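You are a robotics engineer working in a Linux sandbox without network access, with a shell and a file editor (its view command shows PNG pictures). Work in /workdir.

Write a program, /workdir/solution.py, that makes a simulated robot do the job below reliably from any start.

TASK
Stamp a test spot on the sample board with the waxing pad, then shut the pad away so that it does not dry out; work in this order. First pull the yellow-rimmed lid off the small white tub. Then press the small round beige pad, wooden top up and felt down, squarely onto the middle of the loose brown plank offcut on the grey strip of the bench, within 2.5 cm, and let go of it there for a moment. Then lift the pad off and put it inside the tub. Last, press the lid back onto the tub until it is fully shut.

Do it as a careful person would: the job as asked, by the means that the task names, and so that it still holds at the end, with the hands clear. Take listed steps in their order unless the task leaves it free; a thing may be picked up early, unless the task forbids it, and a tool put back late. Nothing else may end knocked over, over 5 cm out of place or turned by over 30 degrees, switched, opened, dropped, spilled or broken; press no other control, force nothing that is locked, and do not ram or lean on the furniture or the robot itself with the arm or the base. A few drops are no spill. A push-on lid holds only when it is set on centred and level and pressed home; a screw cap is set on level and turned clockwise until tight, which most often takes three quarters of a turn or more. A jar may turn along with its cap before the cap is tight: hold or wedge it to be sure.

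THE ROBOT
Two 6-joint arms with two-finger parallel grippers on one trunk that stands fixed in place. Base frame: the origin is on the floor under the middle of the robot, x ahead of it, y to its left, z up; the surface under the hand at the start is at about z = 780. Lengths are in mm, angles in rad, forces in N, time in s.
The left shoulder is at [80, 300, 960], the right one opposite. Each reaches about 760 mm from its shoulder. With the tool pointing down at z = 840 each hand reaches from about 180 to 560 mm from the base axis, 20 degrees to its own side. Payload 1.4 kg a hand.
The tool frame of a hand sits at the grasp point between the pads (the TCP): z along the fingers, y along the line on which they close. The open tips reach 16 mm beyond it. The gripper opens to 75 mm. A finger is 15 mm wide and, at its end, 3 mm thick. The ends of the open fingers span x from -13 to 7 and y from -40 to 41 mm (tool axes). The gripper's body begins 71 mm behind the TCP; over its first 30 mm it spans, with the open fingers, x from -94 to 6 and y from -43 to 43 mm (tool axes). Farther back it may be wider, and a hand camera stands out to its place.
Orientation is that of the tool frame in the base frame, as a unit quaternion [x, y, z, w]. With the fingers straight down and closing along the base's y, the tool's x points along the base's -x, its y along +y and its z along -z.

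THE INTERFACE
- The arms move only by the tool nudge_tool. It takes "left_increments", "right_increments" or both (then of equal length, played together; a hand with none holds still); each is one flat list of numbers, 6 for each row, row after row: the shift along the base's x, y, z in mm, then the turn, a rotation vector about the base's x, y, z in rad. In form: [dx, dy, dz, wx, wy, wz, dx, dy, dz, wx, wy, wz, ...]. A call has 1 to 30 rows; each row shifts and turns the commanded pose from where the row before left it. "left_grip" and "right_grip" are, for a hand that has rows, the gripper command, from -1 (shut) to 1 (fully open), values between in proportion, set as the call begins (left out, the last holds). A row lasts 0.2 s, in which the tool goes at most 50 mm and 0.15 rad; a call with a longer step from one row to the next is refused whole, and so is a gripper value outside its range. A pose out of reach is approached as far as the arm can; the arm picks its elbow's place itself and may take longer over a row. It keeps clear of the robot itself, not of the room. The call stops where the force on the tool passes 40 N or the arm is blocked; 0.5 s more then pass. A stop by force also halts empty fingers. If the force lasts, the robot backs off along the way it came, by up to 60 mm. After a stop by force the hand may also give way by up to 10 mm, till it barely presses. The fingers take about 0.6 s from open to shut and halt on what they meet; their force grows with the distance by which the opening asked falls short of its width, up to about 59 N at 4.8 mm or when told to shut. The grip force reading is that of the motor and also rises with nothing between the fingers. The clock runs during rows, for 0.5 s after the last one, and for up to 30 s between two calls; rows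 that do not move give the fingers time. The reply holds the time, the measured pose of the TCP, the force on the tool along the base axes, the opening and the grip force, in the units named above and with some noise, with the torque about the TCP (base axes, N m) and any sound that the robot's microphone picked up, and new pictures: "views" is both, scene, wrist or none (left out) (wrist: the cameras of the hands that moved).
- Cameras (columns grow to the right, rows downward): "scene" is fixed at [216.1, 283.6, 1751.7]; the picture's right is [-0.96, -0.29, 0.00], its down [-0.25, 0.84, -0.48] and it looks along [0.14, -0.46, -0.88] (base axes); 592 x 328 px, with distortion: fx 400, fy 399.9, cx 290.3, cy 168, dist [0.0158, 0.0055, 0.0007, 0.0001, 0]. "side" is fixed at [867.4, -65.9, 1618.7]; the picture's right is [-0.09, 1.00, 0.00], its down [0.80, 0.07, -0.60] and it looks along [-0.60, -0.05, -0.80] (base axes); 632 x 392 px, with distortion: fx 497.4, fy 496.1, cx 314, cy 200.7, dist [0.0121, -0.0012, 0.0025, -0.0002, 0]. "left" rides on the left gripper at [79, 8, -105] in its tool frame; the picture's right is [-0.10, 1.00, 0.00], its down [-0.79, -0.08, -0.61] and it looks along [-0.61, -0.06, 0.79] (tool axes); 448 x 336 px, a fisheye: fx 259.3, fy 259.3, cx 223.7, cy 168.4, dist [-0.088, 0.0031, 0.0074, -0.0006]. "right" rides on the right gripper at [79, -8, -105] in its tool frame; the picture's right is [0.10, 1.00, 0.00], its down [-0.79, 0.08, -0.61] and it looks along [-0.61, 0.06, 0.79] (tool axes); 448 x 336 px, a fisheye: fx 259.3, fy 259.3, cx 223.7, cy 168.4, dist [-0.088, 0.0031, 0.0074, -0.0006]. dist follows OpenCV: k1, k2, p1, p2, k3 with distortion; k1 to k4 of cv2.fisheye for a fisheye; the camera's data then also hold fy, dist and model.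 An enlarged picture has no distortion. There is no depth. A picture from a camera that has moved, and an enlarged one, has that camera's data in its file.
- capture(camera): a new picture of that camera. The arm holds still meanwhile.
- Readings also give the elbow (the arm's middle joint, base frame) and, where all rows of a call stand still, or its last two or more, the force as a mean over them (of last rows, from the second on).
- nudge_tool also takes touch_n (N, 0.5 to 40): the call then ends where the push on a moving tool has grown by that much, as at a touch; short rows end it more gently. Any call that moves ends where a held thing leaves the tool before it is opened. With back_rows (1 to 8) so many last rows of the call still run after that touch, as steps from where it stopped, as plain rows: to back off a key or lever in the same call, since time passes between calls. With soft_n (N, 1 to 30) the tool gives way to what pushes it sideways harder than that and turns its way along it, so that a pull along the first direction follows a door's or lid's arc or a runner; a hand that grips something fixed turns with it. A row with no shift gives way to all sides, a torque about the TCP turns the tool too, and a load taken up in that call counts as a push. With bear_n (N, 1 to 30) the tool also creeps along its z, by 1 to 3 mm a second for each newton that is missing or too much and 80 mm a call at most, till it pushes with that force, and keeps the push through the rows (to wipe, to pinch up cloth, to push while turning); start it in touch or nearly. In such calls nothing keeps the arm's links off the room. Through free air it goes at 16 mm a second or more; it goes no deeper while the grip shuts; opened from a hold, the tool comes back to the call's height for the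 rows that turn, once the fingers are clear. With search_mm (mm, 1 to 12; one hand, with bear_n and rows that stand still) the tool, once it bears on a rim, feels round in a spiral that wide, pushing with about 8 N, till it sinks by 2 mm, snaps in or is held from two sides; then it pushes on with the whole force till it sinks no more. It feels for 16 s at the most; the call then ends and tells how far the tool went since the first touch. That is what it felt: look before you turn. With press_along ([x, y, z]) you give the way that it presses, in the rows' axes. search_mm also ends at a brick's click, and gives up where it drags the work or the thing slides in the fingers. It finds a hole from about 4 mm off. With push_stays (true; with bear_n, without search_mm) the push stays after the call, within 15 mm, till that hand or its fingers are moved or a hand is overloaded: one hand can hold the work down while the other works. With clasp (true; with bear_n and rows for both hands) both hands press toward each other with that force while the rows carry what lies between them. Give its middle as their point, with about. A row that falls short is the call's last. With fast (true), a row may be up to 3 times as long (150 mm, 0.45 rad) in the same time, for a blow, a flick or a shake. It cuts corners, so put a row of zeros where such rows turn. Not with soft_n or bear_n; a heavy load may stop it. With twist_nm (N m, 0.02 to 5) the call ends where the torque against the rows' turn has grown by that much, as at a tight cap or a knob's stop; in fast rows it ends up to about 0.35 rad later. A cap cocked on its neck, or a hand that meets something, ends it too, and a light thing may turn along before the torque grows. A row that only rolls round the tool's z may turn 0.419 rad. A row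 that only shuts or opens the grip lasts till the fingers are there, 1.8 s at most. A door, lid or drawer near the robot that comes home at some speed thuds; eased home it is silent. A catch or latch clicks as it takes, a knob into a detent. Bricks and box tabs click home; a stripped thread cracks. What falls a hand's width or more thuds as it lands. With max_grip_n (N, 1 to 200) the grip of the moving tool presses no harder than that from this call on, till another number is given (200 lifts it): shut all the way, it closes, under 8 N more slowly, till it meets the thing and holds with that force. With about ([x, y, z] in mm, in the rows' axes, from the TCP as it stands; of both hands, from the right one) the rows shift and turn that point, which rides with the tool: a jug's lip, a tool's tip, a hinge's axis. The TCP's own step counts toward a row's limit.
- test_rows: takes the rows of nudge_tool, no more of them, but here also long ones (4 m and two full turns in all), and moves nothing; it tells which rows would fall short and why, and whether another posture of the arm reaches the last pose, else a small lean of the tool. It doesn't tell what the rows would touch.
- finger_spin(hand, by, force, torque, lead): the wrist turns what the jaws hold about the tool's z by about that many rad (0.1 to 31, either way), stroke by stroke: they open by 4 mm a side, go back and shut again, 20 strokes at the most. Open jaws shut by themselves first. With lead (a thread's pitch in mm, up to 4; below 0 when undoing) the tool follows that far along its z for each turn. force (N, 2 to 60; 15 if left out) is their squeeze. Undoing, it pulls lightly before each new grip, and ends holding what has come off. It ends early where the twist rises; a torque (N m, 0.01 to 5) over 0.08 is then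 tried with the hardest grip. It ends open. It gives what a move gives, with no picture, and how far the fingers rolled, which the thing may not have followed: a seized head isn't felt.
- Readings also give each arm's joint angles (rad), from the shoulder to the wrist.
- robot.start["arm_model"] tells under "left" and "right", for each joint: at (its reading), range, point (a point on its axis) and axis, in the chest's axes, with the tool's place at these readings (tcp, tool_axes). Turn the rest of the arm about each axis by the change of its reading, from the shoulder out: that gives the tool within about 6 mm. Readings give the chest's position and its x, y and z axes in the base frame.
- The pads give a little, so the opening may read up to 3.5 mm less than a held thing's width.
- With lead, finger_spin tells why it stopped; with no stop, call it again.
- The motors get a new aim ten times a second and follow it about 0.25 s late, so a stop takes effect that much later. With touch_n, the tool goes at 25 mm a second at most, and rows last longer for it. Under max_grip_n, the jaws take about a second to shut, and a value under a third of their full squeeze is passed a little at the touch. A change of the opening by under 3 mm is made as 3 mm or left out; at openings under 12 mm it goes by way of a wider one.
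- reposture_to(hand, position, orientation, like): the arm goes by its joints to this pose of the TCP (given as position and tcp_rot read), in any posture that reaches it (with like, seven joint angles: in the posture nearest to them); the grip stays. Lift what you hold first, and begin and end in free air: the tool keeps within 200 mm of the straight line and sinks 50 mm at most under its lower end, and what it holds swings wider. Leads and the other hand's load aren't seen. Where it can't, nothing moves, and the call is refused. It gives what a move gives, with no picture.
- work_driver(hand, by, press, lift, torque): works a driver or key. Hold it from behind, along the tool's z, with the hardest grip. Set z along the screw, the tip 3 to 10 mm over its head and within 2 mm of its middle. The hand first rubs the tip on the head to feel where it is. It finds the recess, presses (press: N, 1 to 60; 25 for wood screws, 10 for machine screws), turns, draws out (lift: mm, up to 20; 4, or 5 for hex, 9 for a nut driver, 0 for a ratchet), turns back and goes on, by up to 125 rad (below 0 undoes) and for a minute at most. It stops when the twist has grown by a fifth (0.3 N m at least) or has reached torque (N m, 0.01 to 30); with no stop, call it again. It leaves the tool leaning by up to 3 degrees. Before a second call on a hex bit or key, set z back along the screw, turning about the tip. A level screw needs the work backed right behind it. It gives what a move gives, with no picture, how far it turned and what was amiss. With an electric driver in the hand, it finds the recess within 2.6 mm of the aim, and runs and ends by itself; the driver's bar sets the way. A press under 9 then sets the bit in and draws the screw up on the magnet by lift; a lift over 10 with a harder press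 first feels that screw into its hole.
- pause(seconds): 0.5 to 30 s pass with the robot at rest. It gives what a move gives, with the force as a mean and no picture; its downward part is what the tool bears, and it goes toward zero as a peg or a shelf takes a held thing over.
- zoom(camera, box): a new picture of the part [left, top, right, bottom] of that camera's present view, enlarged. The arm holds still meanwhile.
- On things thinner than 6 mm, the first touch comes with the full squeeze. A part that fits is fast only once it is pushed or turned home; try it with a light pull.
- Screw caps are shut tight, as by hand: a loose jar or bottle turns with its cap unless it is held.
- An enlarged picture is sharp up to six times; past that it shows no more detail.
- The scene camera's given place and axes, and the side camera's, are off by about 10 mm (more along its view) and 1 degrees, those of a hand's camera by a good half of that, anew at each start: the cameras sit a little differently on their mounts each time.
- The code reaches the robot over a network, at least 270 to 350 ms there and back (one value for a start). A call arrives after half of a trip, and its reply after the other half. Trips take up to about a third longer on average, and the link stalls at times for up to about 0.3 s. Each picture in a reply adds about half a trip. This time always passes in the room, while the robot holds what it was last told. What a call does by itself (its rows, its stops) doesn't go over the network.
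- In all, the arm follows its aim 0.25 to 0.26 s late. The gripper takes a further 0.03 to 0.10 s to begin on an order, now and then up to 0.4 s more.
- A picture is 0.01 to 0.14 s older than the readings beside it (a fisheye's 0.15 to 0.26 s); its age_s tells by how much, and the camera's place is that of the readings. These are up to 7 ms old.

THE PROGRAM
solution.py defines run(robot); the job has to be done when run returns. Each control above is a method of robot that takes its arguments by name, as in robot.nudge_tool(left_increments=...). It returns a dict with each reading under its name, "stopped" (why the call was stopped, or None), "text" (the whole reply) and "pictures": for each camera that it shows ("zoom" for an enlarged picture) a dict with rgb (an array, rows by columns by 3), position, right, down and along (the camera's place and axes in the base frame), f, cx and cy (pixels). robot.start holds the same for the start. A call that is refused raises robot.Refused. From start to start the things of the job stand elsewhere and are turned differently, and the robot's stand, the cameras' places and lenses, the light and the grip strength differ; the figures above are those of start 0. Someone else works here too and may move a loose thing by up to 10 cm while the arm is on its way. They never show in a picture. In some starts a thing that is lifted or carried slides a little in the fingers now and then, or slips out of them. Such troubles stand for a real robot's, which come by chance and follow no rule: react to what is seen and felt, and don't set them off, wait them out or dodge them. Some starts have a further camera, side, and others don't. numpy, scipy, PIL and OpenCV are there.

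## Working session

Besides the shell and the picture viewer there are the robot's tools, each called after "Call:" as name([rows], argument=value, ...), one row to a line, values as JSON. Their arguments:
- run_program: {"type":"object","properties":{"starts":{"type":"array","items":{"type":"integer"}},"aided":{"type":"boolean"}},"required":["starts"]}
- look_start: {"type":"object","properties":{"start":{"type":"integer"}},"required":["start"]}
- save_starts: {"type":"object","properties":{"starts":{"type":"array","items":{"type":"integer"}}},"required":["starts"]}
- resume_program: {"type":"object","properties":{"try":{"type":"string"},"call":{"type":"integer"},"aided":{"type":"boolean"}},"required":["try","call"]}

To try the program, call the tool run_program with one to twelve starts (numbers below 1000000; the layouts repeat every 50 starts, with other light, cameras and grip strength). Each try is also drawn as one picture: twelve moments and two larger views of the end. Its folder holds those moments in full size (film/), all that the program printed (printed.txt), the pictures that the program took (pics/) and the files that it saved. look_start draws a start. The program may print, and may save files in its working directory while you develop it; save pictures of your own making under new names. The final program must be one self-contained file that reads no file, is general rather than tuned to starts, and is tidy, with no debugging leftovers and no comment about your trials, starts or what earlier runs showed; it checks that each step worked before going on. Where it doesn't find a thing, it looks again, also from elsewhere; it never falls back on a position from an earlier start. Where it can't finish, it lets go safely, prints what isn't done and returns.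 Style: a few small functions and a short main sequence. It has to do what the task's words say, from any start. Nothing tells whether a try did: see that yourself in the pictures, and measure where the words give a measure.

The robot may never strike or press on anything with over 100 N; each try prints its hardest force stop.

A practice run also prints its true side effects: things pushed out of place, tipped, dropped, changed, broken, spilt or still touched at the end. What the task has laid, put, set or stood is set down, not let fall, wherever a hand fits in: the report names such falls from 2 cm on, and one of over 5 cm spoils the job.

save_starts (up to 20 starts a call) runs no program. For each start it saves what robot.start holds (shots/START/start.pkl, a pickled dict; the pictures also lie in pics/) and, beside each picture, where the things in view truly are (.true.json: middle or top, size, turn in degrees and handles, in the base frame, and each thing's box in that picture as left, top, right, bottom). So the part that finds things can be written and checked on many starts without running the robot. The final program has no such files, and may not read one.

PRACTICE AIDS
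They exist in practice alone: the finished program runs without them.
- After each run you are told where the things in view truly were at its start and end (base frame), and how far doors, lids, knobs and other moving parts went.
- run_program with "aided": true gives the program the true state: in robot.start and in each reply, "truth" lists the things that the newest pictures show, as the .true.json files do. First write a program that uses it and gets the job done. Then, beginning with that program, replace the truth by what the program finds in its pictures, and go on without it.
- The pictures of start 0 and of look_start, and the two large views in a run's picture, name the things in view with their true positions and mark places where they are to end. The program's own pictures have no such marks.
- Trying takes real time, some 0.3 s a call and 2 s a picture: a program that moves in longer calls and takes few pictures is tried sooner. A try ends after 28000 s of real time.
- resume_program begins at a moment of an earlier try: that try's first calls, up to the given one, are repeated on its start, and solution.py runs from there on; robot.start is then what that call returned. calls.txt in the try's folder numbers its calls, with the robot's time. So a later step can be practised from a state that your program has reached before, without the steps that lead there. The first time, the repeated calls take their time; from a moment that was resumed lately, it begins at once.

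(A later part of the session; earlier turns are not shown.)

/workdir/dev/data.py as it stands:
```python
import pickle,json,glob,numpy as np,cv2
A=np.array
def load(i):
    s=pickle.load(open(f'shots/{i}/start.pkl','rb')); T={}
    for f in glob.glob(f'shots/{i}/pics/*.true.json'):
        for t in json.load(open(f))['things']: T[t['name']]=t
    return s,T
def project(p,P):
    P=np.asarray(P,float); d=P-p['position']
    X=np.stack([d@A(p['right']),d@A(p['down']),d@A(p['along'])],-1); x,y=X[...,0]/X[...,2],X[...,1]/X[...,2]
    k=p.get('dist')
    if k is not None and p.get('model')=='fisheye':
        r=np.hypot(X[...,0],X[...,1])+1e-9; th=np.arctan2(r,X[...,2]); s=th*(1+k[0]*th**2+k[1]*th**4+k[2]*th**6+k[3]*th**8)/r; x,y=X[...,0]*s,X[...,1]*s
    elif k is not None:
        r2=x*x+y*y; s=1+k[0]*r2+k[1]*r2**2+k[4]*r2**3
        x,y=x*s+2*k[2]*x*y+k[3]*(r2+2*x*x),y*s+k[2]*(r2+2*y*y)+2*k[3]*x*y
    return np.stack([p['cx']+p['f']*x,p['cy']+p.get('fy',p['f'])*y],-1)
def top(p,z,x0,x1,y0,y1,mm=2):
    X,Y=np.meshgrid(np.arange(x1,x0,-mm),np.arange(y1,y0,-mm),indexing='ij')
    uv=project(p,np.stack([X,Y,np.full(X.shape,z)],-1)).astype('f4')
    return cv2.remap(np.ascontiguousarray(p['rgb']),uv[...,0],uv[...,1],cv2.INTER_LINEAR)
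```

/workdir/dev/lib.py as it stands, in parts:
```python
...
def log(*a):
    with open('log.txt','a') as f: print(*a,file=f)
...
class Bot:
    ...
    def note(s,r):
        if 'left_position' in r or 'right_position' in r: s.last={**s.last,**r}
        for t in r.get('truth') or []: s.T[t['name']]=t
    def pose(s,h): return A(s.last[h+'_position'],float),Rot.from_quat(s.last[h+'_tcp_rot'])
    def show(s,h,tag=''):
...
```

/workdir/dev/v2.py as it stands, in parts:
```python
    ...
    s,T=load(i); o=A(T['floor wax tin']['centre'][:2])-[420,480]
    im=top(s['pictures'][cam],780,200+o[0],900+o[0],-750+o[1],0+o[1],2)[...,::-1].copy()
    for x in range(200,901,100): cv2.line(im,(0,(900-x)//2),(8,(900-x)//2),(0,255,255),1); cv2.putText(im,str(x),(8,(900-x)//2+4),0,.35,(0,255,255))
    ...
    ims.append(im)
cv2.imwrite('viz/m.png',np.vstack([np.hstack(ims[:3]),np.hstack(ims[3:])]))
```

Call:
save_starts(starts=[70,71,72,73,74,75,76,77,78,79,100,101,102,103,104,105,106,107,108,109])

```text
shots/70: start.pkl, pics/000_scene.true.json, pics/000_right.true.json, pics/000_left.true.json, pics/000_side.true.json
shots/71: start.pkl, pics/000_scene.true.json, pics/000_right.true.json, pics/000_left.true.json, pics/000_side.true.json
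shots/72: start.pkl, pics/000_scene.true.json, pics/000_right.true.json, pics/000_left.true.json, pics/000_side.true.json
shots/73: start.pkl, pics/000_scene.true.json, pics/000_right.true.json, pics/000_left.true.json, pics/000_side.true.json
shots/74: start.pkl, pics/000_scene.true.json, pics/000_right.true.json, pics/000_left.true.json, pics/000_side.true.json
shots/75: start.pkl, pics/000_scene.true.json, pics/000_right.true.json, pics/000_left.true.json, pics/000_side.true.json
shots/76: start.pkl, pics/000_scene.true.json, pics/000_right.true.json, pics/000_left.true.json, pics/000_side.true.json
shots/77: start.pkl, pics/000_scene.true.json, pics/000_right.true.json, pics/000_left.true.json, pics/000_side.true.json
shots/78: start.pkl, pics/000_scene.true.json, pics/000_right.true.json, pics/000_left.true.json, pics/000_side.true.json
shots/79: start.pkl, pics/000_scene.true.json, pics/000_right.true.json, pics/000_left.true.json, pics/000_side.true.json
shots/100: start.pkl, pics/000_scene.true.json, pics/000_right.true.json, pics/000_left.true.json, pics/000_side.true.json
shots/101: start.pkl, pics/000_scene.true.json, pics/000_right.true.json, pics/000_left.true.json, pics/000_side.true.json
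shots/102: start.pkl, pics/000_scene.true.json, pics/000_right.true.json, pics/000_left.true.json, pics/000_side.true.json
shots/103: start.pkl, pics/000_scene.true.json, pics/000_right.true.json, pics/000_left.true.json, pics/000_side.true.json
shots/104: start.pkl, pics/000_scene.true.json, pics/000_right.true.json, pics/000_left.true.json, pics/000_side.true.json
shots/105: start.pkl, pics/000_scene.true.json, pics/000_right.true.json, pics/000_left.true.json, pics/000_side.true.json
shots/106: start.pkl, pics/000_scene.true.json, pics/000_right.true.json, pics/000_left.true.json, pics/000_side.true.json
shots/107: start.pkl, pics/000_scene.true.json, pics/000_right.true.json, pics/000_left.true.json, pics/000_side.true.json
shots/108: start.pkl, pics/000_scene.true.json, pics/000_right.true.json, pics/000_left.true.json, pics/000_side.true.json
shots/109: start.pkl, pics/000_scene.true.json, pics/000_right.true.json, pics/000_left.true.json, pics/000_side.true.json
```

```bash
cd /workdir; cat > dev/v3.py <<'E'
import sys,os; sys.path.insert(0,'dev')
from data import *
ids=sorted(int(d) for d in os.listdir('shots'))
ims=[]
for i in ids[int(sys.argv[1]):int(sys.argv[2])]:
    s,T=load(i)
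    im=top(s['pictures']['scene'],800,260,780,-400,520,3.5)[...,::-1].copy()
    cv2.putText(im,f"{i}",(4,14),0,.5,(0,255,0)); ims.append(im)
while len(ims)%5: ims.append(ims[0]*0)
cv2.imwrite('viz/m.png',np.vstack([np.hstack(ims[k:k+5]) for k in range(0,len(ims),5)]))
E
python3 dev/v3.py 30 65
```

```text
(no output)
```

View /workdir/viz/m.png

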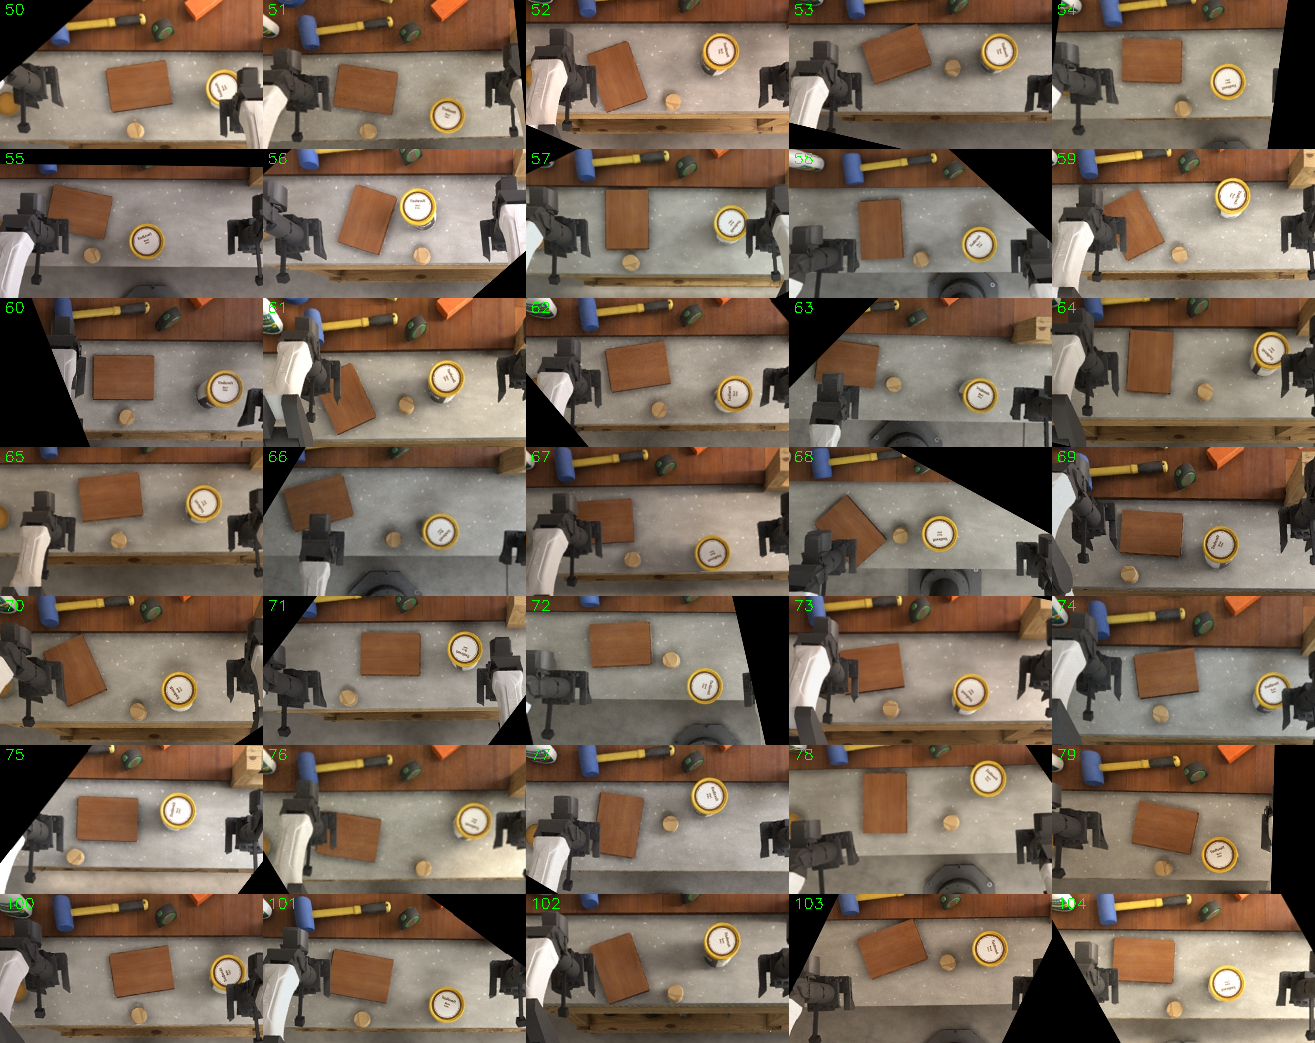

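```bash
cd /workdir; cat > dev/v4.py <<'E'
import sys,os; sys.path.insert(0,'dev')
from data import *
np.set_printoptions(precision=2,suppress=True,linewidth=200)
ids=sorted(int(d) for d in os.listdir('shots'))
S={}
def lab(px): 
    l=np.log(px.astype(float)+4); return np.stack([l[...,0]-l[...,1],l[...,1]-l[...,2],l[...,1]],-1)
err=[]
for i in ids:
    s,T=load(i); p=s['pictures']['scene']; Ts={t['name']:t for t in json.load(open(f'shots/{i}/pics/000_scene.true.json'))['things']}
    g=np.median(lab(top(p,780,390,590,-280,380,4)).reshape(-1,3),0)
    b=Ts['lid']['box']; off=A([(b[0]+b[2])/2,(b[1]+b[3])/2])-project(p,T['lid']['centre']); err.append(off*2.3*443/p['f'])
    o=A(T['floor wax tin']['centre'][:2])-[420,480]
    def samp(P):
        uv=(project(p,P)+off).astype('f4').reshape(1,-1,2)
        if uv.min()<0 or uv[...,0].max()>591 or uv[...,1].max()>327: return None
        return np.median(lab(cv2.remap(p['rgb'],uv[...,0],uv[...,1],cv2.INTER_LINEAR))[0],0)-g
    t=np.linspace(0,6.28,24)[:,None]; ring=lambda c,r,z:np.c_[c[0]+r*np.cos(t),c[1]+r*np.sin(t),z+0*t]
    for n,P in dict(pad=ring(T['felt wax pad']['centre'],12,812),plank=ring(T['plank offcut']['centre'],40,795),rim=ring(T['lid']['centre'],55,873),label=ring(T['lid']['centre'],30,873),
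        boards=ring([630+o[0],o[1]-150],10,798),tin=ring([420+o[0],480+o[1]],20,803),frame=ring([615+o[0],o[1]-420],8,960),mallet=ring([692+o[0],o[1]+150],3,825)).items():
        v=samp(P)
        if v is not None: S.setdefault(n,[]).append(v)
    S.setdefault('grey',[]).append(g)
for n,v in S.items():
    v=A(v); print(n,len(v),'med',np.median(v,0),'5%',np.percentile(v,5,axis=0),'95%',np.percentile(v,95,axis=0))
print('scene offset mm sd',np.std(err,0),np.abs(err).max(0))
E
python3 dev/v4.py
```

```text
pad 70 med [0.16 0.3  0.05] 5% [ 0.14  0.28 -0.14] 95% [0.17 0.32 0.26]
plank 70 med [ 0.37  0.36 -0.44] 5% [ 0.35  0.34 -0.59] 95% [ 0.38  0.39 -0.26]
rim 70 med [0.14 0.74 0.22] 5% [0.06 0.58 0.05] 95% [0.17 0.87 0.44]
label 70 med [-0.02 -0.03  0.46] 5% [-0.06 -0.07  0.35] 95% [-0.01 -0.02  0.71]
boards 65 med [ 0.41  0.36 -0.57] 5% [ 0.38  0.3  -0.74] 95% [ 0.43  0.4  -0.39]
frame 42 med [0.16 0.24 0.16] 5% [ 0.07  0.14 -0.51] 95% [0.18 0.27 0.39]
mallet 63 med [0.14 0.75 0.18] 5% [ 0.12  0.66 -0.17] 95% [0.18 0.79 0.34]
grey 70 med [0.06 0.08 4.96] 5% [0.   0.04 4.64] 95% [0.11 0.13 5.16]
tin 51 med [ 0.02  0.   -0.29] 5% [-0.04 -0.07 -0.8 ] 95% [0.29 0.73 0.45]
scene offset mm sd [11.98 11.57] [32.18 28.42]
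```

```bash
cd /workdir; cat > dev/v5.py <<'E'
import sys,os; sys.path.insert(0,'dev')
from data import *
from scipy.spatial.transform import Rotation as Rot
ids=sorted(int(d) for d in os.listdir('shots'))
ims=[]
for i in ids[:24]:
    s,T=load(i); h='left' if i%2 else 'right'; p=s['pictures'][h]; R=Rot.from_quat(s[h+'_tcp_rot'])
    im=cv2.resize(p['rgb'][100:200,120:330,::-1],None,fx=1.5,fy=1.5)
    for y in(-37.5,37.5):
        for x in(7,0,-13):
            uv=(project(p,s[h+'_position']+R.apply([x,y,16]))-[120,100])*1.5; cv2.circle(im,(int(uv[0]),int(uv[1])),1,(0,255,0) if x==7 else (0,0,255),-1)
    cv2.putText(im,f"{i} {h}",(4,14),0,.5,(0,255,0)); ims.append(im)
    if i<4: print(R.inv().apply(A(p['position'])-s[h+'_position']),p['f'],p['cx'],p['cy'])
cv2.imwrite('viz/m.png',np.vstack([np.hstack(ims[k:k+4]) for k in range(0,len(ims),4)]))
E
python3 dev/v5.py
```

```text
[  78.86084009   -7.73570344 -104.46921457] 259.3 223.7 168.4
[  79.61882071    9.1207059  -105.03764141] 259.3 223.7 168.4
[  78.72385999   -7.49257145 -104.43924187] 259.3 223.7 168.4
[  78.55866107    7.67674316 -104.64088296] 259.3 223.7 168.4
```

View /workdir/viz/m.png

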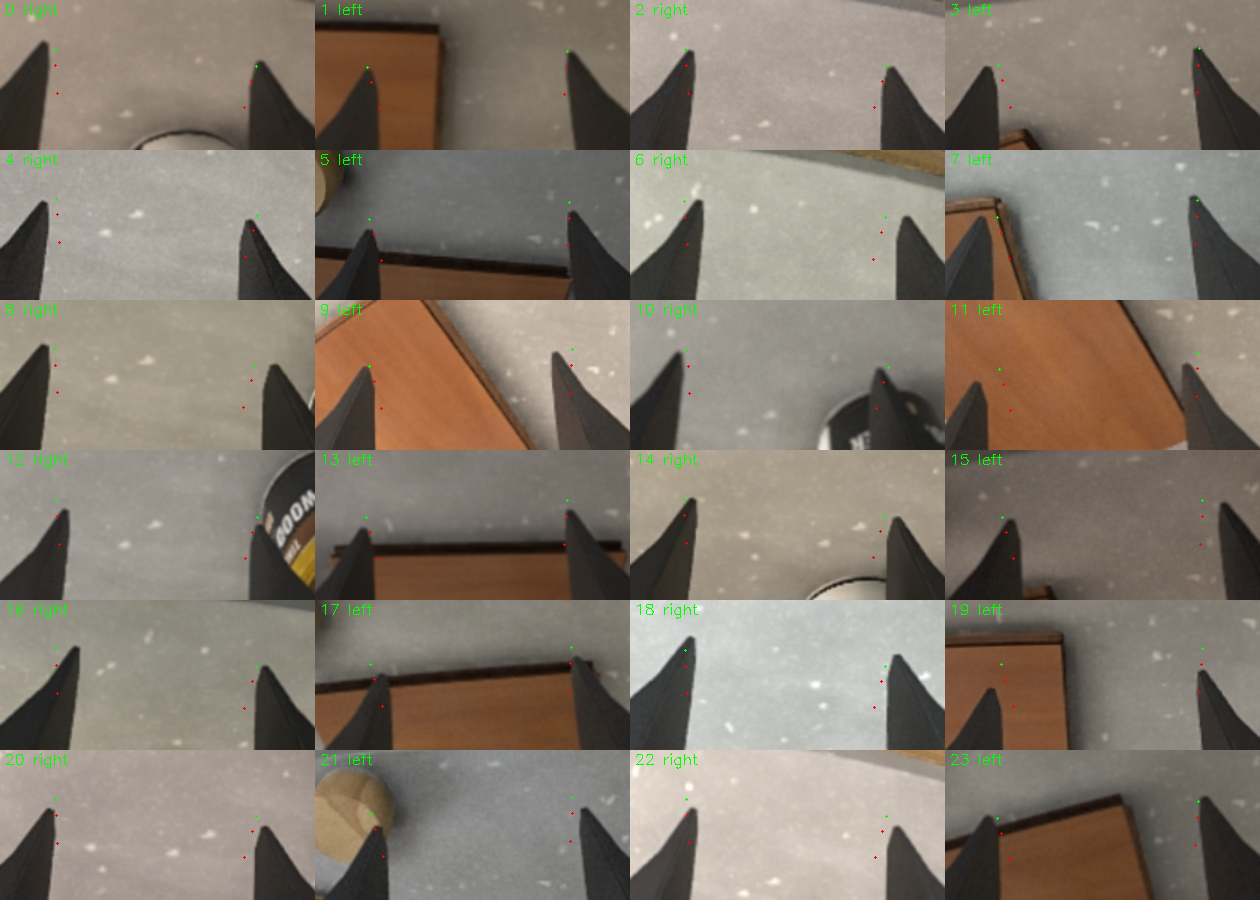

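```bash
cd /workdir; cat > dev/v6.py <<'E'
import sys,os; sys.path.insert(0,'dev')
from data import *
from scipy.spatial.transform import Rotation as Rot
ims=[]
for i,h in((2,'right'),(22,'right'),(3,'left'),(15,'left')):
    s,T=load(i); p=s['pictures'][h]; R=Rot.from_quat(s[h+'_tcp_rot'])
    Z,Y=np.meshgrid(np.arange(30,-30,-.2),np.arange(-65,65,.2),indexing='ij')
    uv=project(p,s[h+'_position']+R.apply(np.stack([7+0*Z,Y,Z],-1).reshape(-1,3))).reshape(*Z.shape,2).astype('f4')
    im=cv2.remap(p['rgb'],uv[...,0],uv[...,1],cv2.INTER_CUBIC)[...,::-1].copy()
    for z in range(-20,30,10): cv2.line(im,(0,(30-z)*5),(650,(30-z)*5),(0,200,0),1); cv2.putText(im,str(z),(320,(30-z)*5-2),0,.35,(0,255,255))
    for y in (-60,-50,-40,-30,30,40,50,60): cv2.line(im,((y+65)*5,0),((y+65)*5,300),(0,200,0),1); cv2.putText(im,str(y),((y+65)*5+2,10),0,.35,(0,255,255))
    ims.append(im)
cv2.imwrite('viz/m.png',np.vstack([np.hstack(ims[:2]),np.hstack(ims[2:])]))
E
python3 dev/v6.py
```

```text
(no output)
```

View /workdir/viz/m.png

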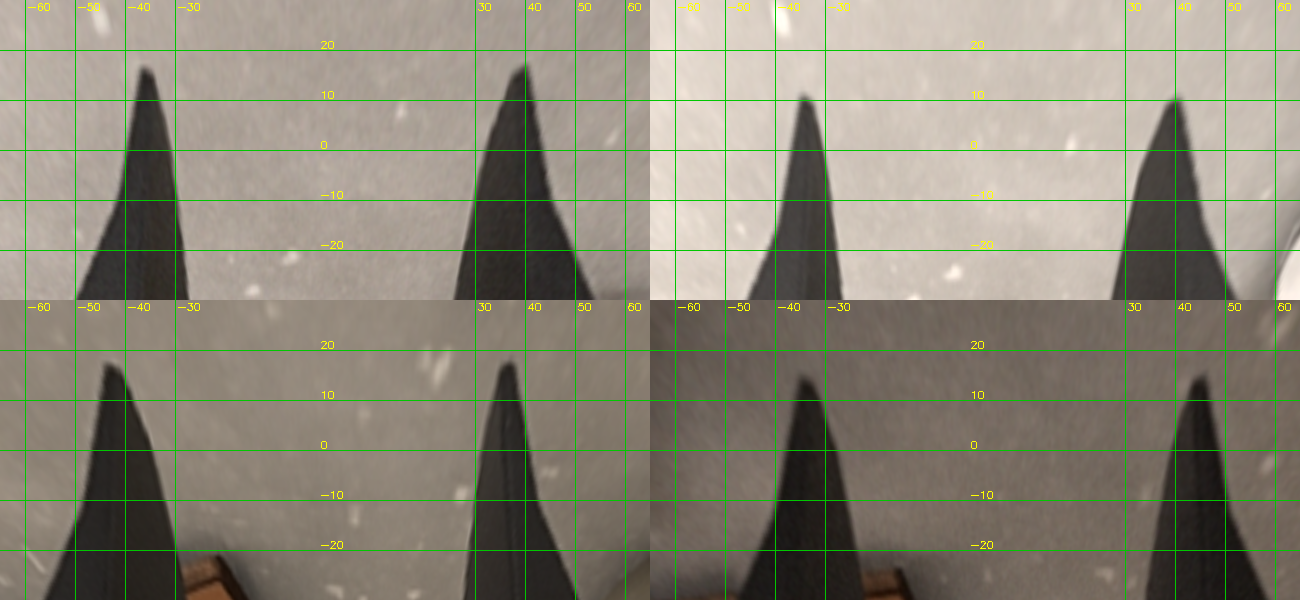

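```bash
cd /workdir; cat > dev/see.py <<'E'
import cv2
import numpy as np
from scipy.optimize import least_squares
from scipy.spatial.transform import Rotation as Rot
A = np.array
BENCH = 780.0
# name: radius (half sides for the plank), height, middle above the bench, tint against the bench's grey
LID, TUB, PAD, PLANK = "lid", "tub", "pad", "plank"
TINT = {LID: (.14, .80), TUB: (.14, .33), PAD: (.16, .31), PLANK: (.38, .37)}
SPREAD = {LID: (.14, .28), TUB: (.08, .12), PAD: (.08, .13), PLANK: (.12, .16)}


def project(pic, points):
    """Pixels at which base-frame points appear in a picture."""
    ray = (points - pic["position"]) @ A([pic["right"], pic["down"], pic["along"]]).T
    side, k = np.hypot(ray[..., 0], ray[..., 1]) + 1e-9, pic["dist"]
    angle = np.arctan2(side, ray[..., 2])
    if pic["model"] == "fisheye":
        radius = angle * np.polyval([*k[::-1], 1], angle ** 2)
    else:
        radius = np.tan(np.minimum(angle, 1.2))
        radius = radius * np.polyval([k[1], k[0], 1], radius ** 2)
    return ray[..., :2] * (radius / side)[..., None] * [pic["f"], pic["fy"]] + [pic["cx"], pic["cy"]]


def sample(image, pixels):
    pixels = pixels.astype("f4")
    return cv2.remap(image, pixels[..., 0], pixels[..., 1], cv2.INTER_LINEAR)


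def likeness(pic, thing):
    """How well each pixel's tint matches a thing's, from 0 to 1, with the bench taken as grey."""
    light = np.log(cv2.GaussianBlur(pic["rgb"].astype("f4"), (0, 0), .6) + 4)
    tint = light[..., :2] - light[..., 1:]
    bench = np.stack(np.meshgrid(np.arange(380, 600, 5.), np.arange(-400, 500, 5.), BENCH), -1)[:, :, 0]
    seen = sample(np.dstack([tint, light[..., 1]]), project(pic, bench)).reshape(-1, 3)
    grey = seen[(np.abs(seen[:, :2] - [.06, .08]) < .16).all(1) & (seen[:, 2] > 4.2), :2]
    grey = np.median(grey, 0) if len(grey) > 50 else A([.06, .08])
    miss = (((tint - grey - TINT[thing]) / SPREAD[thing]) ** 2).sum(-1)
    return (1 / (1 + miss ** 2) * (light[..., 0] > 3.6)).astype("f4")


STEP = 2.5
XS, YS = np.arange(200, 850, STEP), np.arange(-500, 600, STEP)


def top_view(pic, thing, z):
    return sample(likeness(pic, thing), project(pic, np.stack(np.meshgrid(XS, YS, z, indexing="ij"), -1)[:, :, 0]))


def stencils(thing):
    """Filters that answer 1 where a thing's shape is filled with its tint and its border is not."""
    x, y = np.mgrid[-64:65, -64:65] * STEP
    r = np.hypot(x, y)
    if thing == PLANK:
        turns = np.radians(np.arange(0, 180, 4))
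        depths = [np.minimum(77.5 - abs(x * np.cos(a) + y * np.sin(a)), 107.5 - abs(y * np.cos(a) - x * np.sin(a))) for a in turns]
    else:
        depths = [{LID: 4 - abs(r - 55.5), TUB: 48 - r, PAD: 29 - r}[thing]]
    for depth in depths:
        inside, border = (depth > 0) & (depth < 20), (depth < 0) & (depth > -14)
        yield (inside / inside.sum() - border / border.sum()).astype("f4")


def locate(pic, thing, z):
    view = top_view(pic, thing, z)
    score = np.max([cv2.filter2D(view, -1, s) for s in stencils(thing)], 0)
    i, j = np.unravel_index(cv2.GaussianBlur(score, (0, 0), 1).argmax(), score.shape)
    return A([XS[i], YS[j], z]), score[i, j], score


def mount_error(pic, tcp, turn):
    """How far a hand camera sits from its given place, in tool axes, judged by the open fingertips."""
    s = np.linspace(.1, 1, 6)[:, None]
    edges = np.vstack([[5, 37.5, 16] + s * [-13, 0, -6], [7, 40, 16] + s * [0, 3.8, -26], [[7, 38.7, 16]] * 6])
    out = np.repeat([[0, -1.2, 0], [0, 1.2, 0], [0, 0, 2.5]], 6, 0)
    edges, out = (np.vstack([a, a * [1, -1, 1]]) for a in (edges, out))
    light = np.log(cv2.GaussianBlur(pic["rgb"].astype("f4").mean(2), (0, 0), .8) + 4)
    best = np.zeros(3)
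    for step in (1.5, .4):
        shifts = best + step * np.mgrid[-9:10, -9:10, -9:10].reshape(3, -1).T
        bright, dark = (sample(light, project(pic, tcp + (edges + k * out - shifts[:, None]) @ turn.as_matrix().T)) for k in (1, -1))
        score = np.clip(bright - dark, -.5, .5).mean(1)
        best = shifts[score.argmax()]
    return best, score.max()
E
cat > dev/t1.py <<'E'
import sys,os,time; sys.path.insert(0,'dev')
from data import load,json
from see import *
np.set_printoptions(precision=2,suppress=True,linewidth=200)
ids=sorted(int(d) for d in os.listdir('shots'))
M={'left':[],'right':[]}; t0=time.time()
for i in ids:
    s,T=load(i)
    for h in M:
        e,sc=mount_error(s['pictures'][h],A(s[h+'_position']),Rot.from_quat(s[h+'_tcp_rot'])); M[h].append([*e,sc,i])
for h in M:
    m=A(M[h]); print(h,'mean',m.mean(0),'sd',m.std(0)); print(m[np.argsort(m[:,3])[:4]]); print(m[np.argsort(-np.abs(m[:,:3]).max(1))[:3]])
print(time.time()-t0); t0=time.time()
rows=[]
for i in ids:
    s,T=load(i); p=s['pictures']['scene']; r=[i]; E={}
    for n,name,z in((LID,'lid',870),(PAD,'felt wax pad',797),(PLANK,'plank offcut',794)):
        c,sc,m=locate(p,n,z); E[n]=c[:2]-T[name]['centre'][:2]
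        far=np.hypot(XS[:,None]-c[0],YS-c[1])>60
        r+=[*E[n],sc,m[far].max()]
    rows.append(r+[*(E[PLANK]-E[PAD]),*(E[LID]-E[PAD])])
R=A(rows); print(time.time()-t0)
print('mean',R.mean(0)); print('sd',R.std(0)); print('min',R.min(0)); print('max',R.max(0))
bad=(np.abs(R[:,-4:]).max(1)>10)|(R[:,[3,7,11]]-R[:,[4,8,12]]).min(1).__lt__(.15)
print(R[bad])
E
python3 dev/t1.py
```

```text
left mean [ 0.96 -0.26 -0.06  0.47 48.79] sd [ 5.02  3.63  5.64  0.04 33.44]
[[ 7.9  -3.4  -6.4   0.36 63.  ]
 [ 6.7  -3.4  -4.8   0.36 17.  ]
 [ 1.9   0.    4.1   0.36 13.  ]
 [-9.8  -1.9   9.5   0.37 67.  ]]
[[  7.1    5.6  -12.7    0.49   9.  ]
 [  2.3   -0.4  -11.     0.46  78.  ]
 [  7.1   -1.9  -10.8    0.42  18.  ]]
right mean [-1.04  1.29  1.53  0.5  48.79] sd [ 4.81  3.3   5.56  0.01 33.44]
[[ 2.2  -0.4   0.8   0.43 60.  ]
 [ 2.6   3.4  -5.3   0.43 10.  ]
 [ 2.2   0.8  -2.5   0.49 57.  ]
 [-9.   -1.5  13.1   0.5   7.  ]]
[[ -9.1   4.5  15.9   0.5  63. ]
 [-14.3  -1.1  13.2   0.5  69. ]
 [ -9.   -1.5  13.1   0.5   7. ]]
13.180692434310913
20.332037687301636
mean [48.79  1.34 -0.51  0.49  0.12  2.86  0.14  0.83  0.37  7.2  -1.71  0.75  0.43  4.34 -1.84 -1.51 -0.64]
sd [33.44 10.43 11.87  0.07  0.03 11.13 12.37  0.03  0.15 42.49 12.97  0.11  0.05 40.58  3.45  2.89  3.39]
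min [  0.   -20.5  -29.5    0.33   0.06 -19.5  -30.     0.7    0.06 -22.5  -34.5    0.42   0.35  -8.   -18.5   -8.   -10.  ]
max [109.    24.5   36.     0.63   0.23  29.    32.5    0.87   0.62 292.5   31.5    0.92   0.55 279.     4.     5.5    8.5 ]
[[  5.    17.5   -3.5    0.59   0.1   17.5   -1.     0.87   0.52  17.5    0.     0.55   0.42   0.     1.     0.    -2.5 ]
 [ 13.    12.5   11.     0.37   0.12  13.5    2.5    0.84   0.47 292.5  -16.     0.42   0.38 279.   -18.5   -1.     8.5 ]
 [ 23.     1.5    0.     0.39   0.14   5.    -6.5    0.83   0.53   0.    -5.     0.44   0.41  -5.     1.5   -3.5    6.5 ]
 [ 67.    -5.5  -18.5    0.45   0.1   -7.5  -21.     0.83   0.41 187.   -34.5    0.53   0.53 194.5  -13.5    2.     2.5 ]
 [ 76.    17.     7.5    0.5    0.1   15.     4.5    0.81   0.52  12.     7.     0.58   0.45  -3.     2.5    2.     3.  ]
 [108.    -8.   -25.     0.41   0.16  -6.5  -30.     0.83   0.29 -12.5  -31.     0.6    0.49  -6.    -1.    -1.5    5.  ]]
```

```bash
cd /workdir && ls && ls dev runs | head -100 && cat dev/lib.py && cat dev/lib2.py
```

```text
dev
pics
runs
shots
solution.py
start0
viz
dev:
aik.py
data.py
e1.py
e10.py
e11.py
e12.py
e13.py
e14.py
e2.py
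e3.py
e4.py
e5.py
e6.py
e7.py
e8.py
e9.py
full1.py
kin.py
lay.py
lib.py
lib2.py
mont.py
mp.py
plan1.py
see.py
show.sh
t1.py
v1.py
v2.py
v3.py
v4.py
v5.py
v6.py

runs:
003_start0
004_start4
005_start4
006_start2
007_start2
008_start2
009_start2
010_start2
011_start2
012_start2
013_start2
014_start2
015_start2
016_start2
017_start2
018_start1
019_start1
020_start28
import numpy as np, pickle
from scipy.spatial.transform import Rotation as Rot
np.set_printoptions(precision=2,suppress=True,linewidth=200)
A=np.array
def log(*a):
    with open('log.txt','a') as f: print(*a,file=f)
def unit(v): v=A(v,float); return v/np.linalg.norm(v)
def tool(az=0.,pitch=0.,roll=0.):
    """az: heading; pitch: 0 = down, 90 = level forward; roll about own z (deg)"""
    return Rot.from_euler('z',az,degrees=True)*Rot.from_euler('y',180-pitch,degrees=True)*Rot.from_euler('z',roll,degrees=True)
class Kin:
    J=[0,1,3,4,5,6]
    def __init__(s,start,h):
        m=start['arm_model'][h]; o=A(start['chest position'])
        s.at=A(m['at'])[s.J]; s.ax=A(m['axis'])[s.J]; s.ax/=np.linalg.norm(s.ax,axis=1)[:,None]
        s.pt=A(m['point'])[s.J]+o; s.lo,s.hi=A(m['range'])[s.J].T
        s.p=A(m['tcp'])+o; s.R=Rot.from_matrix(A(m['tool_axes']).T).as_matrix()
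    def fk(s,q,full=False):
        R=np.eye(3); t=np.zeros(3); pts=[];axs=[]
        M=Rot.from_rotvec(s.ax*(q-s.at)[:,None]).as_matrix()
        for i in range(6):
            pts.append(R@s.pt[i]+t); axs.append(R@s.ax[i])
            t=t+R@(s.pt[i]-M[i]@s.pt[i]); R=R@M[i]
        p=R@s.p+t; R=R@s.R
        return (p,R,A(pts),A(axs)) if full else (p,R)
    def jac(s,q):
        p,R,P,X=s.fk(q,True)
        return np.vstack([np.cross(X,p-P).T,X.T])
    def ik(s,p,R,q0=None,it=60):
        q=(s.at if q0 is None else q0).copy(); W=A([1,1,1,200,200,200.])
        for i in range(it):
            p1,R1,P,X=s.fk(q,True)
            e=np.r_[p-p1,Rot.from_matrix(R@R1.T).as_rotvec()]*W
            if np.linalg.norm(e)<0.2: break
            J=np.vstack([np.cross(X,p1-P).T,X.T])*W[:,None]
            d=np.linalg.solve(J.T@J+100*np.eye(6),J.T@e); d*=min(1,0.3/np.abs(d).max())
            q=np.clip(q+d,s.lo,s.hi)
        return q,np.linalg.norm(e)
def aik(sign,p,R):
    """sign=+1 left, -1 right"""
    C=p-166.5*R[:,2]-43.9*R[:,0]-[60,300*sign,960]
    az=np.arctan2(C[1],C[0]); e=A([np.cos(az),np.sin(az),0]); n=A([-e[1],e[0],0]); z=R[:,2]
    th=np.arctan2(z@e,z[2])%(2*np.pi)
    if th>1.75*np.pi: th-=2*np.pi
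    r,hh=C@e-20-73.9*np.sin(th),C[2]-73.9*np.cos(th)
    D=np.hypot(r,hh); a,b=264.,252.2
    if D>a+b: return None
    q2=np.arctan2(r,hh)-np.arccos((a*a+D*D-b*b)/(2*a*D)); q3=np.arccos((D*D-a*a-b*b)/(2*a*b))+0.240
    q5=np.pi/2-np.arcsin(z@n)
    x0=e*np.cos(th)-A([0,0,1])*np.sin(th)
    q6=np.arctan2(-(x0@R[:,1]),x0@R[:,0])
    return A([-sign*az,q2,q3,th-q2-q3,q5 if sign<0 else np.pi-q5,-sign*q6])
def extra(r): return [l[:110] for l in r['text'].split('\n') if not l.startswith(('left_','right_','chest','time','right joints','left joints','stops so far','taken'))]
class Bot:
    def __init__(s,robot):
        s.r=robot; s.last=robot.start; s.T={}
        s.note(robot.start)
        s.cmd={h:s.pose(h) for h in('left','right')}
        s.verbose=True; s.k={h:Kin(robot.start,h) for h in('left','right')}
    def note(s,r):
        if 'left_position' in r or 'right_position' in r: s.last={**s.last,**r}
        for t in r.get('truth') or []: s.T[t['name']]=t
    def pose(s,h): return A(s.last[h+'_position'],float),Rot.from_quat(s.last[h+'_tcp_rot'])
    def show(s,h,tag=''):
        p,R=s.pose(h); cp,cR=s.cmd[h]
        log(f"{tag} t={s.last['time']:.1f} {h} p={p} cmd-p={cp-p} rerr={np.degrees((cR*R.inv()).as_rotvec())} F={s.last[h+'_wrist_force']} M={s.last[h+'_moment']} open={s.last[h+'_opening']} gf={s.last[h+'_grip_force']} {(s.last.get('stopped') or '')[:150]}")
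    def truth(s,names=('wood filler tub','lid')):
        for n in names:
            t=s.T.get(n)
            if t: log('   TRUE',n,t['centre'],'yaw',t['yaw'],'tilt',t['tilt'],t['foot_top_z'])
    def rows(s,h,p,R,step=40.,ang=0.12,n=None):
        cp,cR=s.cmd[h]; d=A(p,float)-cp; w=(R*cR.inv()).as_rotvec()
        n=n or max(1,int(np.ceil(max(np.linalg.norm(d)/step,np.linalg.norm(w)/ang))))
        return np.tile(np.r_[d,w]/n,(n,1))
    def go(s,h,p=None,R=None,step=40.,ang=0.12,grip=None,still=0,tag='',**kw):
        p=s.cmd[h][0] if p is None else A(p,float); R=s.cmd[h][1] if R is None else R
        rows=s.rows(h,p,R,step,ang)
        if still: rows=np.vstack([rows,np.zeros((still,6))])
        for i in range(0,len(rows),30):
            a={h+'_increments':[float(x) for x in rows[i:i+30].ravel()],**kw}
            if grip is not None: a[h+'_grip']=grip
            r=s.r.nudge_tool(**a); s.note(r)
            if r['stopped']: break
        s.cmd[h]=(p,R)
        if s.verbose: s.show(h,tag)
        return r
    def zoom(s,cam,P,half=45):
        p=s.r.start['pictures'][cam] if not hasattr(s,'cams') else s.cams[cam]
        d=A(P)-p['position']
        u,v=p['cx']+p['f']*(d@p['right'])/(d@p['along']),p['cy']+p['f']*(d@p['down'])/(d@p['along'])
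        H,W=p['rgb'].shape[:2]
        hw=half*W/H
        u=np.clip(u,hw,W-hw); v=np.clip(v,half,H-half)
        r=s.r.zoom(camera=cam,box=[int(u-hw),int(v-half),int(u+hw),int(v+half)]); s.note(r); return r
    def q(s,h): return A(s.last[h+'_joint angles'])[Kin.J]
    def solve(s,h,p,R):
        return s.k[h].ik(A(p,float),R.as_matrix(),aik(1 if h=='left' else -1,A(p,float),R.as_matrix()))
    def jgo(s,h,p,R,grip=None,tag='',**kw):
        k=s.k[h]; q0,_=k.ik(s.cmd[h][0],s.cmd[h][1].as_matrix(),s.q(h)); q1,e=s.solve(h,p,R)
        log('jgo',q1,round(e,1))
        n=int(np.abs(q1-q0).max()/0.07)+2; rows=[]; cp,cR=s.cmd[h]
        for t in np.linspace(0,1,n+1)[1:]:
            pp,RR=k.fk(q0+(q1-q0)*t); RR=Rot.from_matrix(RR)
            d=pp-cp; w=(RR*cR.inv()).as_rotvec(); m=int(max(np.linalg.norm(d)/48,np.linalg.norm(w)/.145))+1
            rows+=[np.r_[d,w]/m]*m; cp,cR=pp,RR
        rows=A(rows)
        for i in range(0,len(rows),30):
            a={h+'_increments':[float(x) for x in rows[i:i+30].ravel()],**kw}
            if grip is not None: a[h+'_grip']=grip
            r=s.r.nudge_tool(**a); s.note(r)
            if r['stopped']: log('STOP',r['stopped'])
        s.cmd[h]=(cp,cR); s.show(h,tag)
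    def qcmd(s,h): return s.k[h].ik(s.cmd[h][0],s.cmd[h][1].as_matrix(),aik(1 if h=='left' else -1,s.cmd[h][0],s.cmd[h][1].as_matrix()))[0]
    def goq(s,h,q,n=2,still=1,grip=None,**kw):
        k=s.k[h]; q0=s.qcmd(h); q=np.clip(q,k.lo+.02,k.hi-.02); rows=[]; cp,cR=s.cmd[h]
        for t in np.linspace(0,1,n+1)[1:]:
            pp,RR=k.fk(q0+(q-q0)*t); RR=Rot.from_matrix(RR)
            d=pp-cp; w=(RR*cR.inv()).as_rotvec(); m=int(max(np.linalg.norm(d)/48,np.linalg.norm(w)/.145))+1
            rows+=[np.r_[d,w]/m]*m; cp,cR=pp,RR
        a={h+'_increments':[float(x) for x in np.vstack([rows,np.zeros((still,6))]).ravel()],**kw}
        if grip is not None: a[h+'_grip']=grip
        r=s.r.nudge_tool(**a); s.note(r); s.cmd[h]=(cp,cR); return r
    def servo(s,h,p,R,gain=1.,**kw):
        J=s.k[h].jac(s.q(h)); pm,Rm=s.pose(h); W=A([1,1,1,150,150,150.])
        J=J*W[:,None]; e=np.r_[p-pm,(R*Rm.inv()).as_rotvec()]*W
        return s.goq(h,s.qcmd(h)+gain*np.linalg.solve(J.T@J+400*np.eye(6),J.T@e),**kw)
    def resync(s,h):
        F=np.r_[s.last[h+'_wrist_force'],s.last[h+'_moment']]; q=s.q(h); J=s.k[h].jac(q); J[:3]/=1000
        p,R=s.k[h].fk(q-J.T@F/A([80,80,80,10,10,10.])); s.cmd[h]=(p,Rot.from_matrix(R))
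    def lidlog(s,tag,h,r):
        t=s.T['wood filler tub']; l=s.T['lid']
        log(tag,'p',s.pose(h)[0],'F',r[h+'_wrist_force'],'open',r[h+'_opening'],'| tub',t['centre'],t['tilt'],'lid-tub',A(l['centre'])-t['centre']-[0,0,43],'tilt',l['tilt'],extra(r))
    def getcams(s):
        s.cams={}
        for k in('scene','side'):
            r=s.r.capture(camera=k); s.note(r); s.cams[k]=r['pictures'][k]
SG={'left':1,'right':-1}
def hd(az): return A([np.cos(np.radians(az)),np.sin(np.radians(az)),0])
LO=A([-2.58,-1.54,.03,-1.536,.035,-2.06]); HI=A([3.02,2.06,3.05,1.536,3.107,2.06])
def margin(h,p,R):
    q=aik(SG[h],p,R.as_matrix())
    if q is None: return -1
    m=np.minimum(q-LO,HI-q)-A([.1,.1,.2,.2,.12,.1]); m[2]=min(m[2],q[2]-.64)
    return m.min()
def side_options(h,c):
    sg=SG[h]; az0=np.degrees(np.arctan2(c[1]-300*sg,c[0]-60))
    for pitch in (90,88,86,84,82,80,76,72):
        ok=[az for az in az0-sg*np.arange(0,90,2) if min(margin(h,c-hd(az)*r+[0,0,z],tool(az,pitch,-90*sg)) for r,z in((68,0),(100,0),(45,30)))>0]
        if ok: return pitch,ok
class B2(Bot):
    def call(s,name,**kw):
        r=getattr(s.r,name)(**kw); s.note(r)
        x=extra(r)
        if x or r.get('stopped'): log('   !',name,x,(r.get('stopped') or '')[:200])
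        return r
    def repo(s,h,p,R):
        q=aik(SG[h],A(p,float),R.as_matrix())
        t=s.last['time']
        r=s.call('reposture_to',hand=h,position=[float(x) for x in p],orientation=[float(x) for x in R.as_quat()],like=[float(x) for x in np.insert(q,2,0)])
        pm,Rm=s.pose(h)
    def shift(s,d,grip={},step=25.,ang=.1,still=0,**kw):
        """d: hand -> 6-vector"""
        n=max([1]+[int(np.ceil(max(np.linalg.norm(v[:3])/step,np.linalg.norm(v[3:])/ang))) for v in map(A,d.values())])
        for h,v in d.items(): kw[h+'_increments']=[float(x) for x in np.vstack([np.tile(A(v)/n,(n,1)),np.zeros((still,6))]).ravel()]
        for h,g in grip.items(): kw[h+'_grip']=g/37.5-1
        return s.call('nudge_tool',**kw)
    def err(s,h,p,R):
        pm,Rm=s.pose(h); return np.r_[p-pm,(R*Rm.inv()).as_rotvec()]
    def to(s,goals,gain=1.,**kw): return s.shift({h:gain*s.err(h,*g) for h,g in goals.items()},**kw)
    def st(s,tag,goals=None):
        t=s.T['wood filler tub']; l=s.T['lid']; o=''
        for h in(goals or SG):
            e=s.err(h,*goals[h]) if goals else None
            o+=f" {h[0]}: "+(f"e={e[:3].round()}" if goals else f"p={s.pose(h)[0].round()}")+f" F={A(s.last[h+'_wrist_force']).round()} o={s.last[h+'_opening']}"
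        log(tag,o,'| tub',A(t['centre']),t['tilt'],'lid',A(l['centre'])-t['centre']-[0,0,43],l['tilt'])
KJ=A([80,80,80,10,10,10.])
def give(h,p,R,f):
    """command offset (mm, rad) that makes the tool push with force f"""
    q0=aik(SG[h],p,R.as_matrix()); Ji=np.zeros((6,6))
    for i in range(6):
        d=np.zeros(6); d[i]=1e-4
        Ji[:,i]=(aik(SG[h],p+1000*d[:3],(Rot.from_rotvec(d[3:])*R).as_matrix())-q0)/1e-4
    J=np.linalg.inv(Ji)
    return (J/KJ)@J.T@np.r_[f,0,0,0]*[1000,1000,1000,1,1,1]
def steep(h,p,lo=0,roll=0):
    az=np.degrees(np.arctan2(p[1]-300*SG[h],p[0]-60))
    for pitch in range(lo,90,2):
        if min(margin(h,p+[0,0,z],tool(az,pitch,roll)) for z in(-20,40))>0: return az,pitch
```

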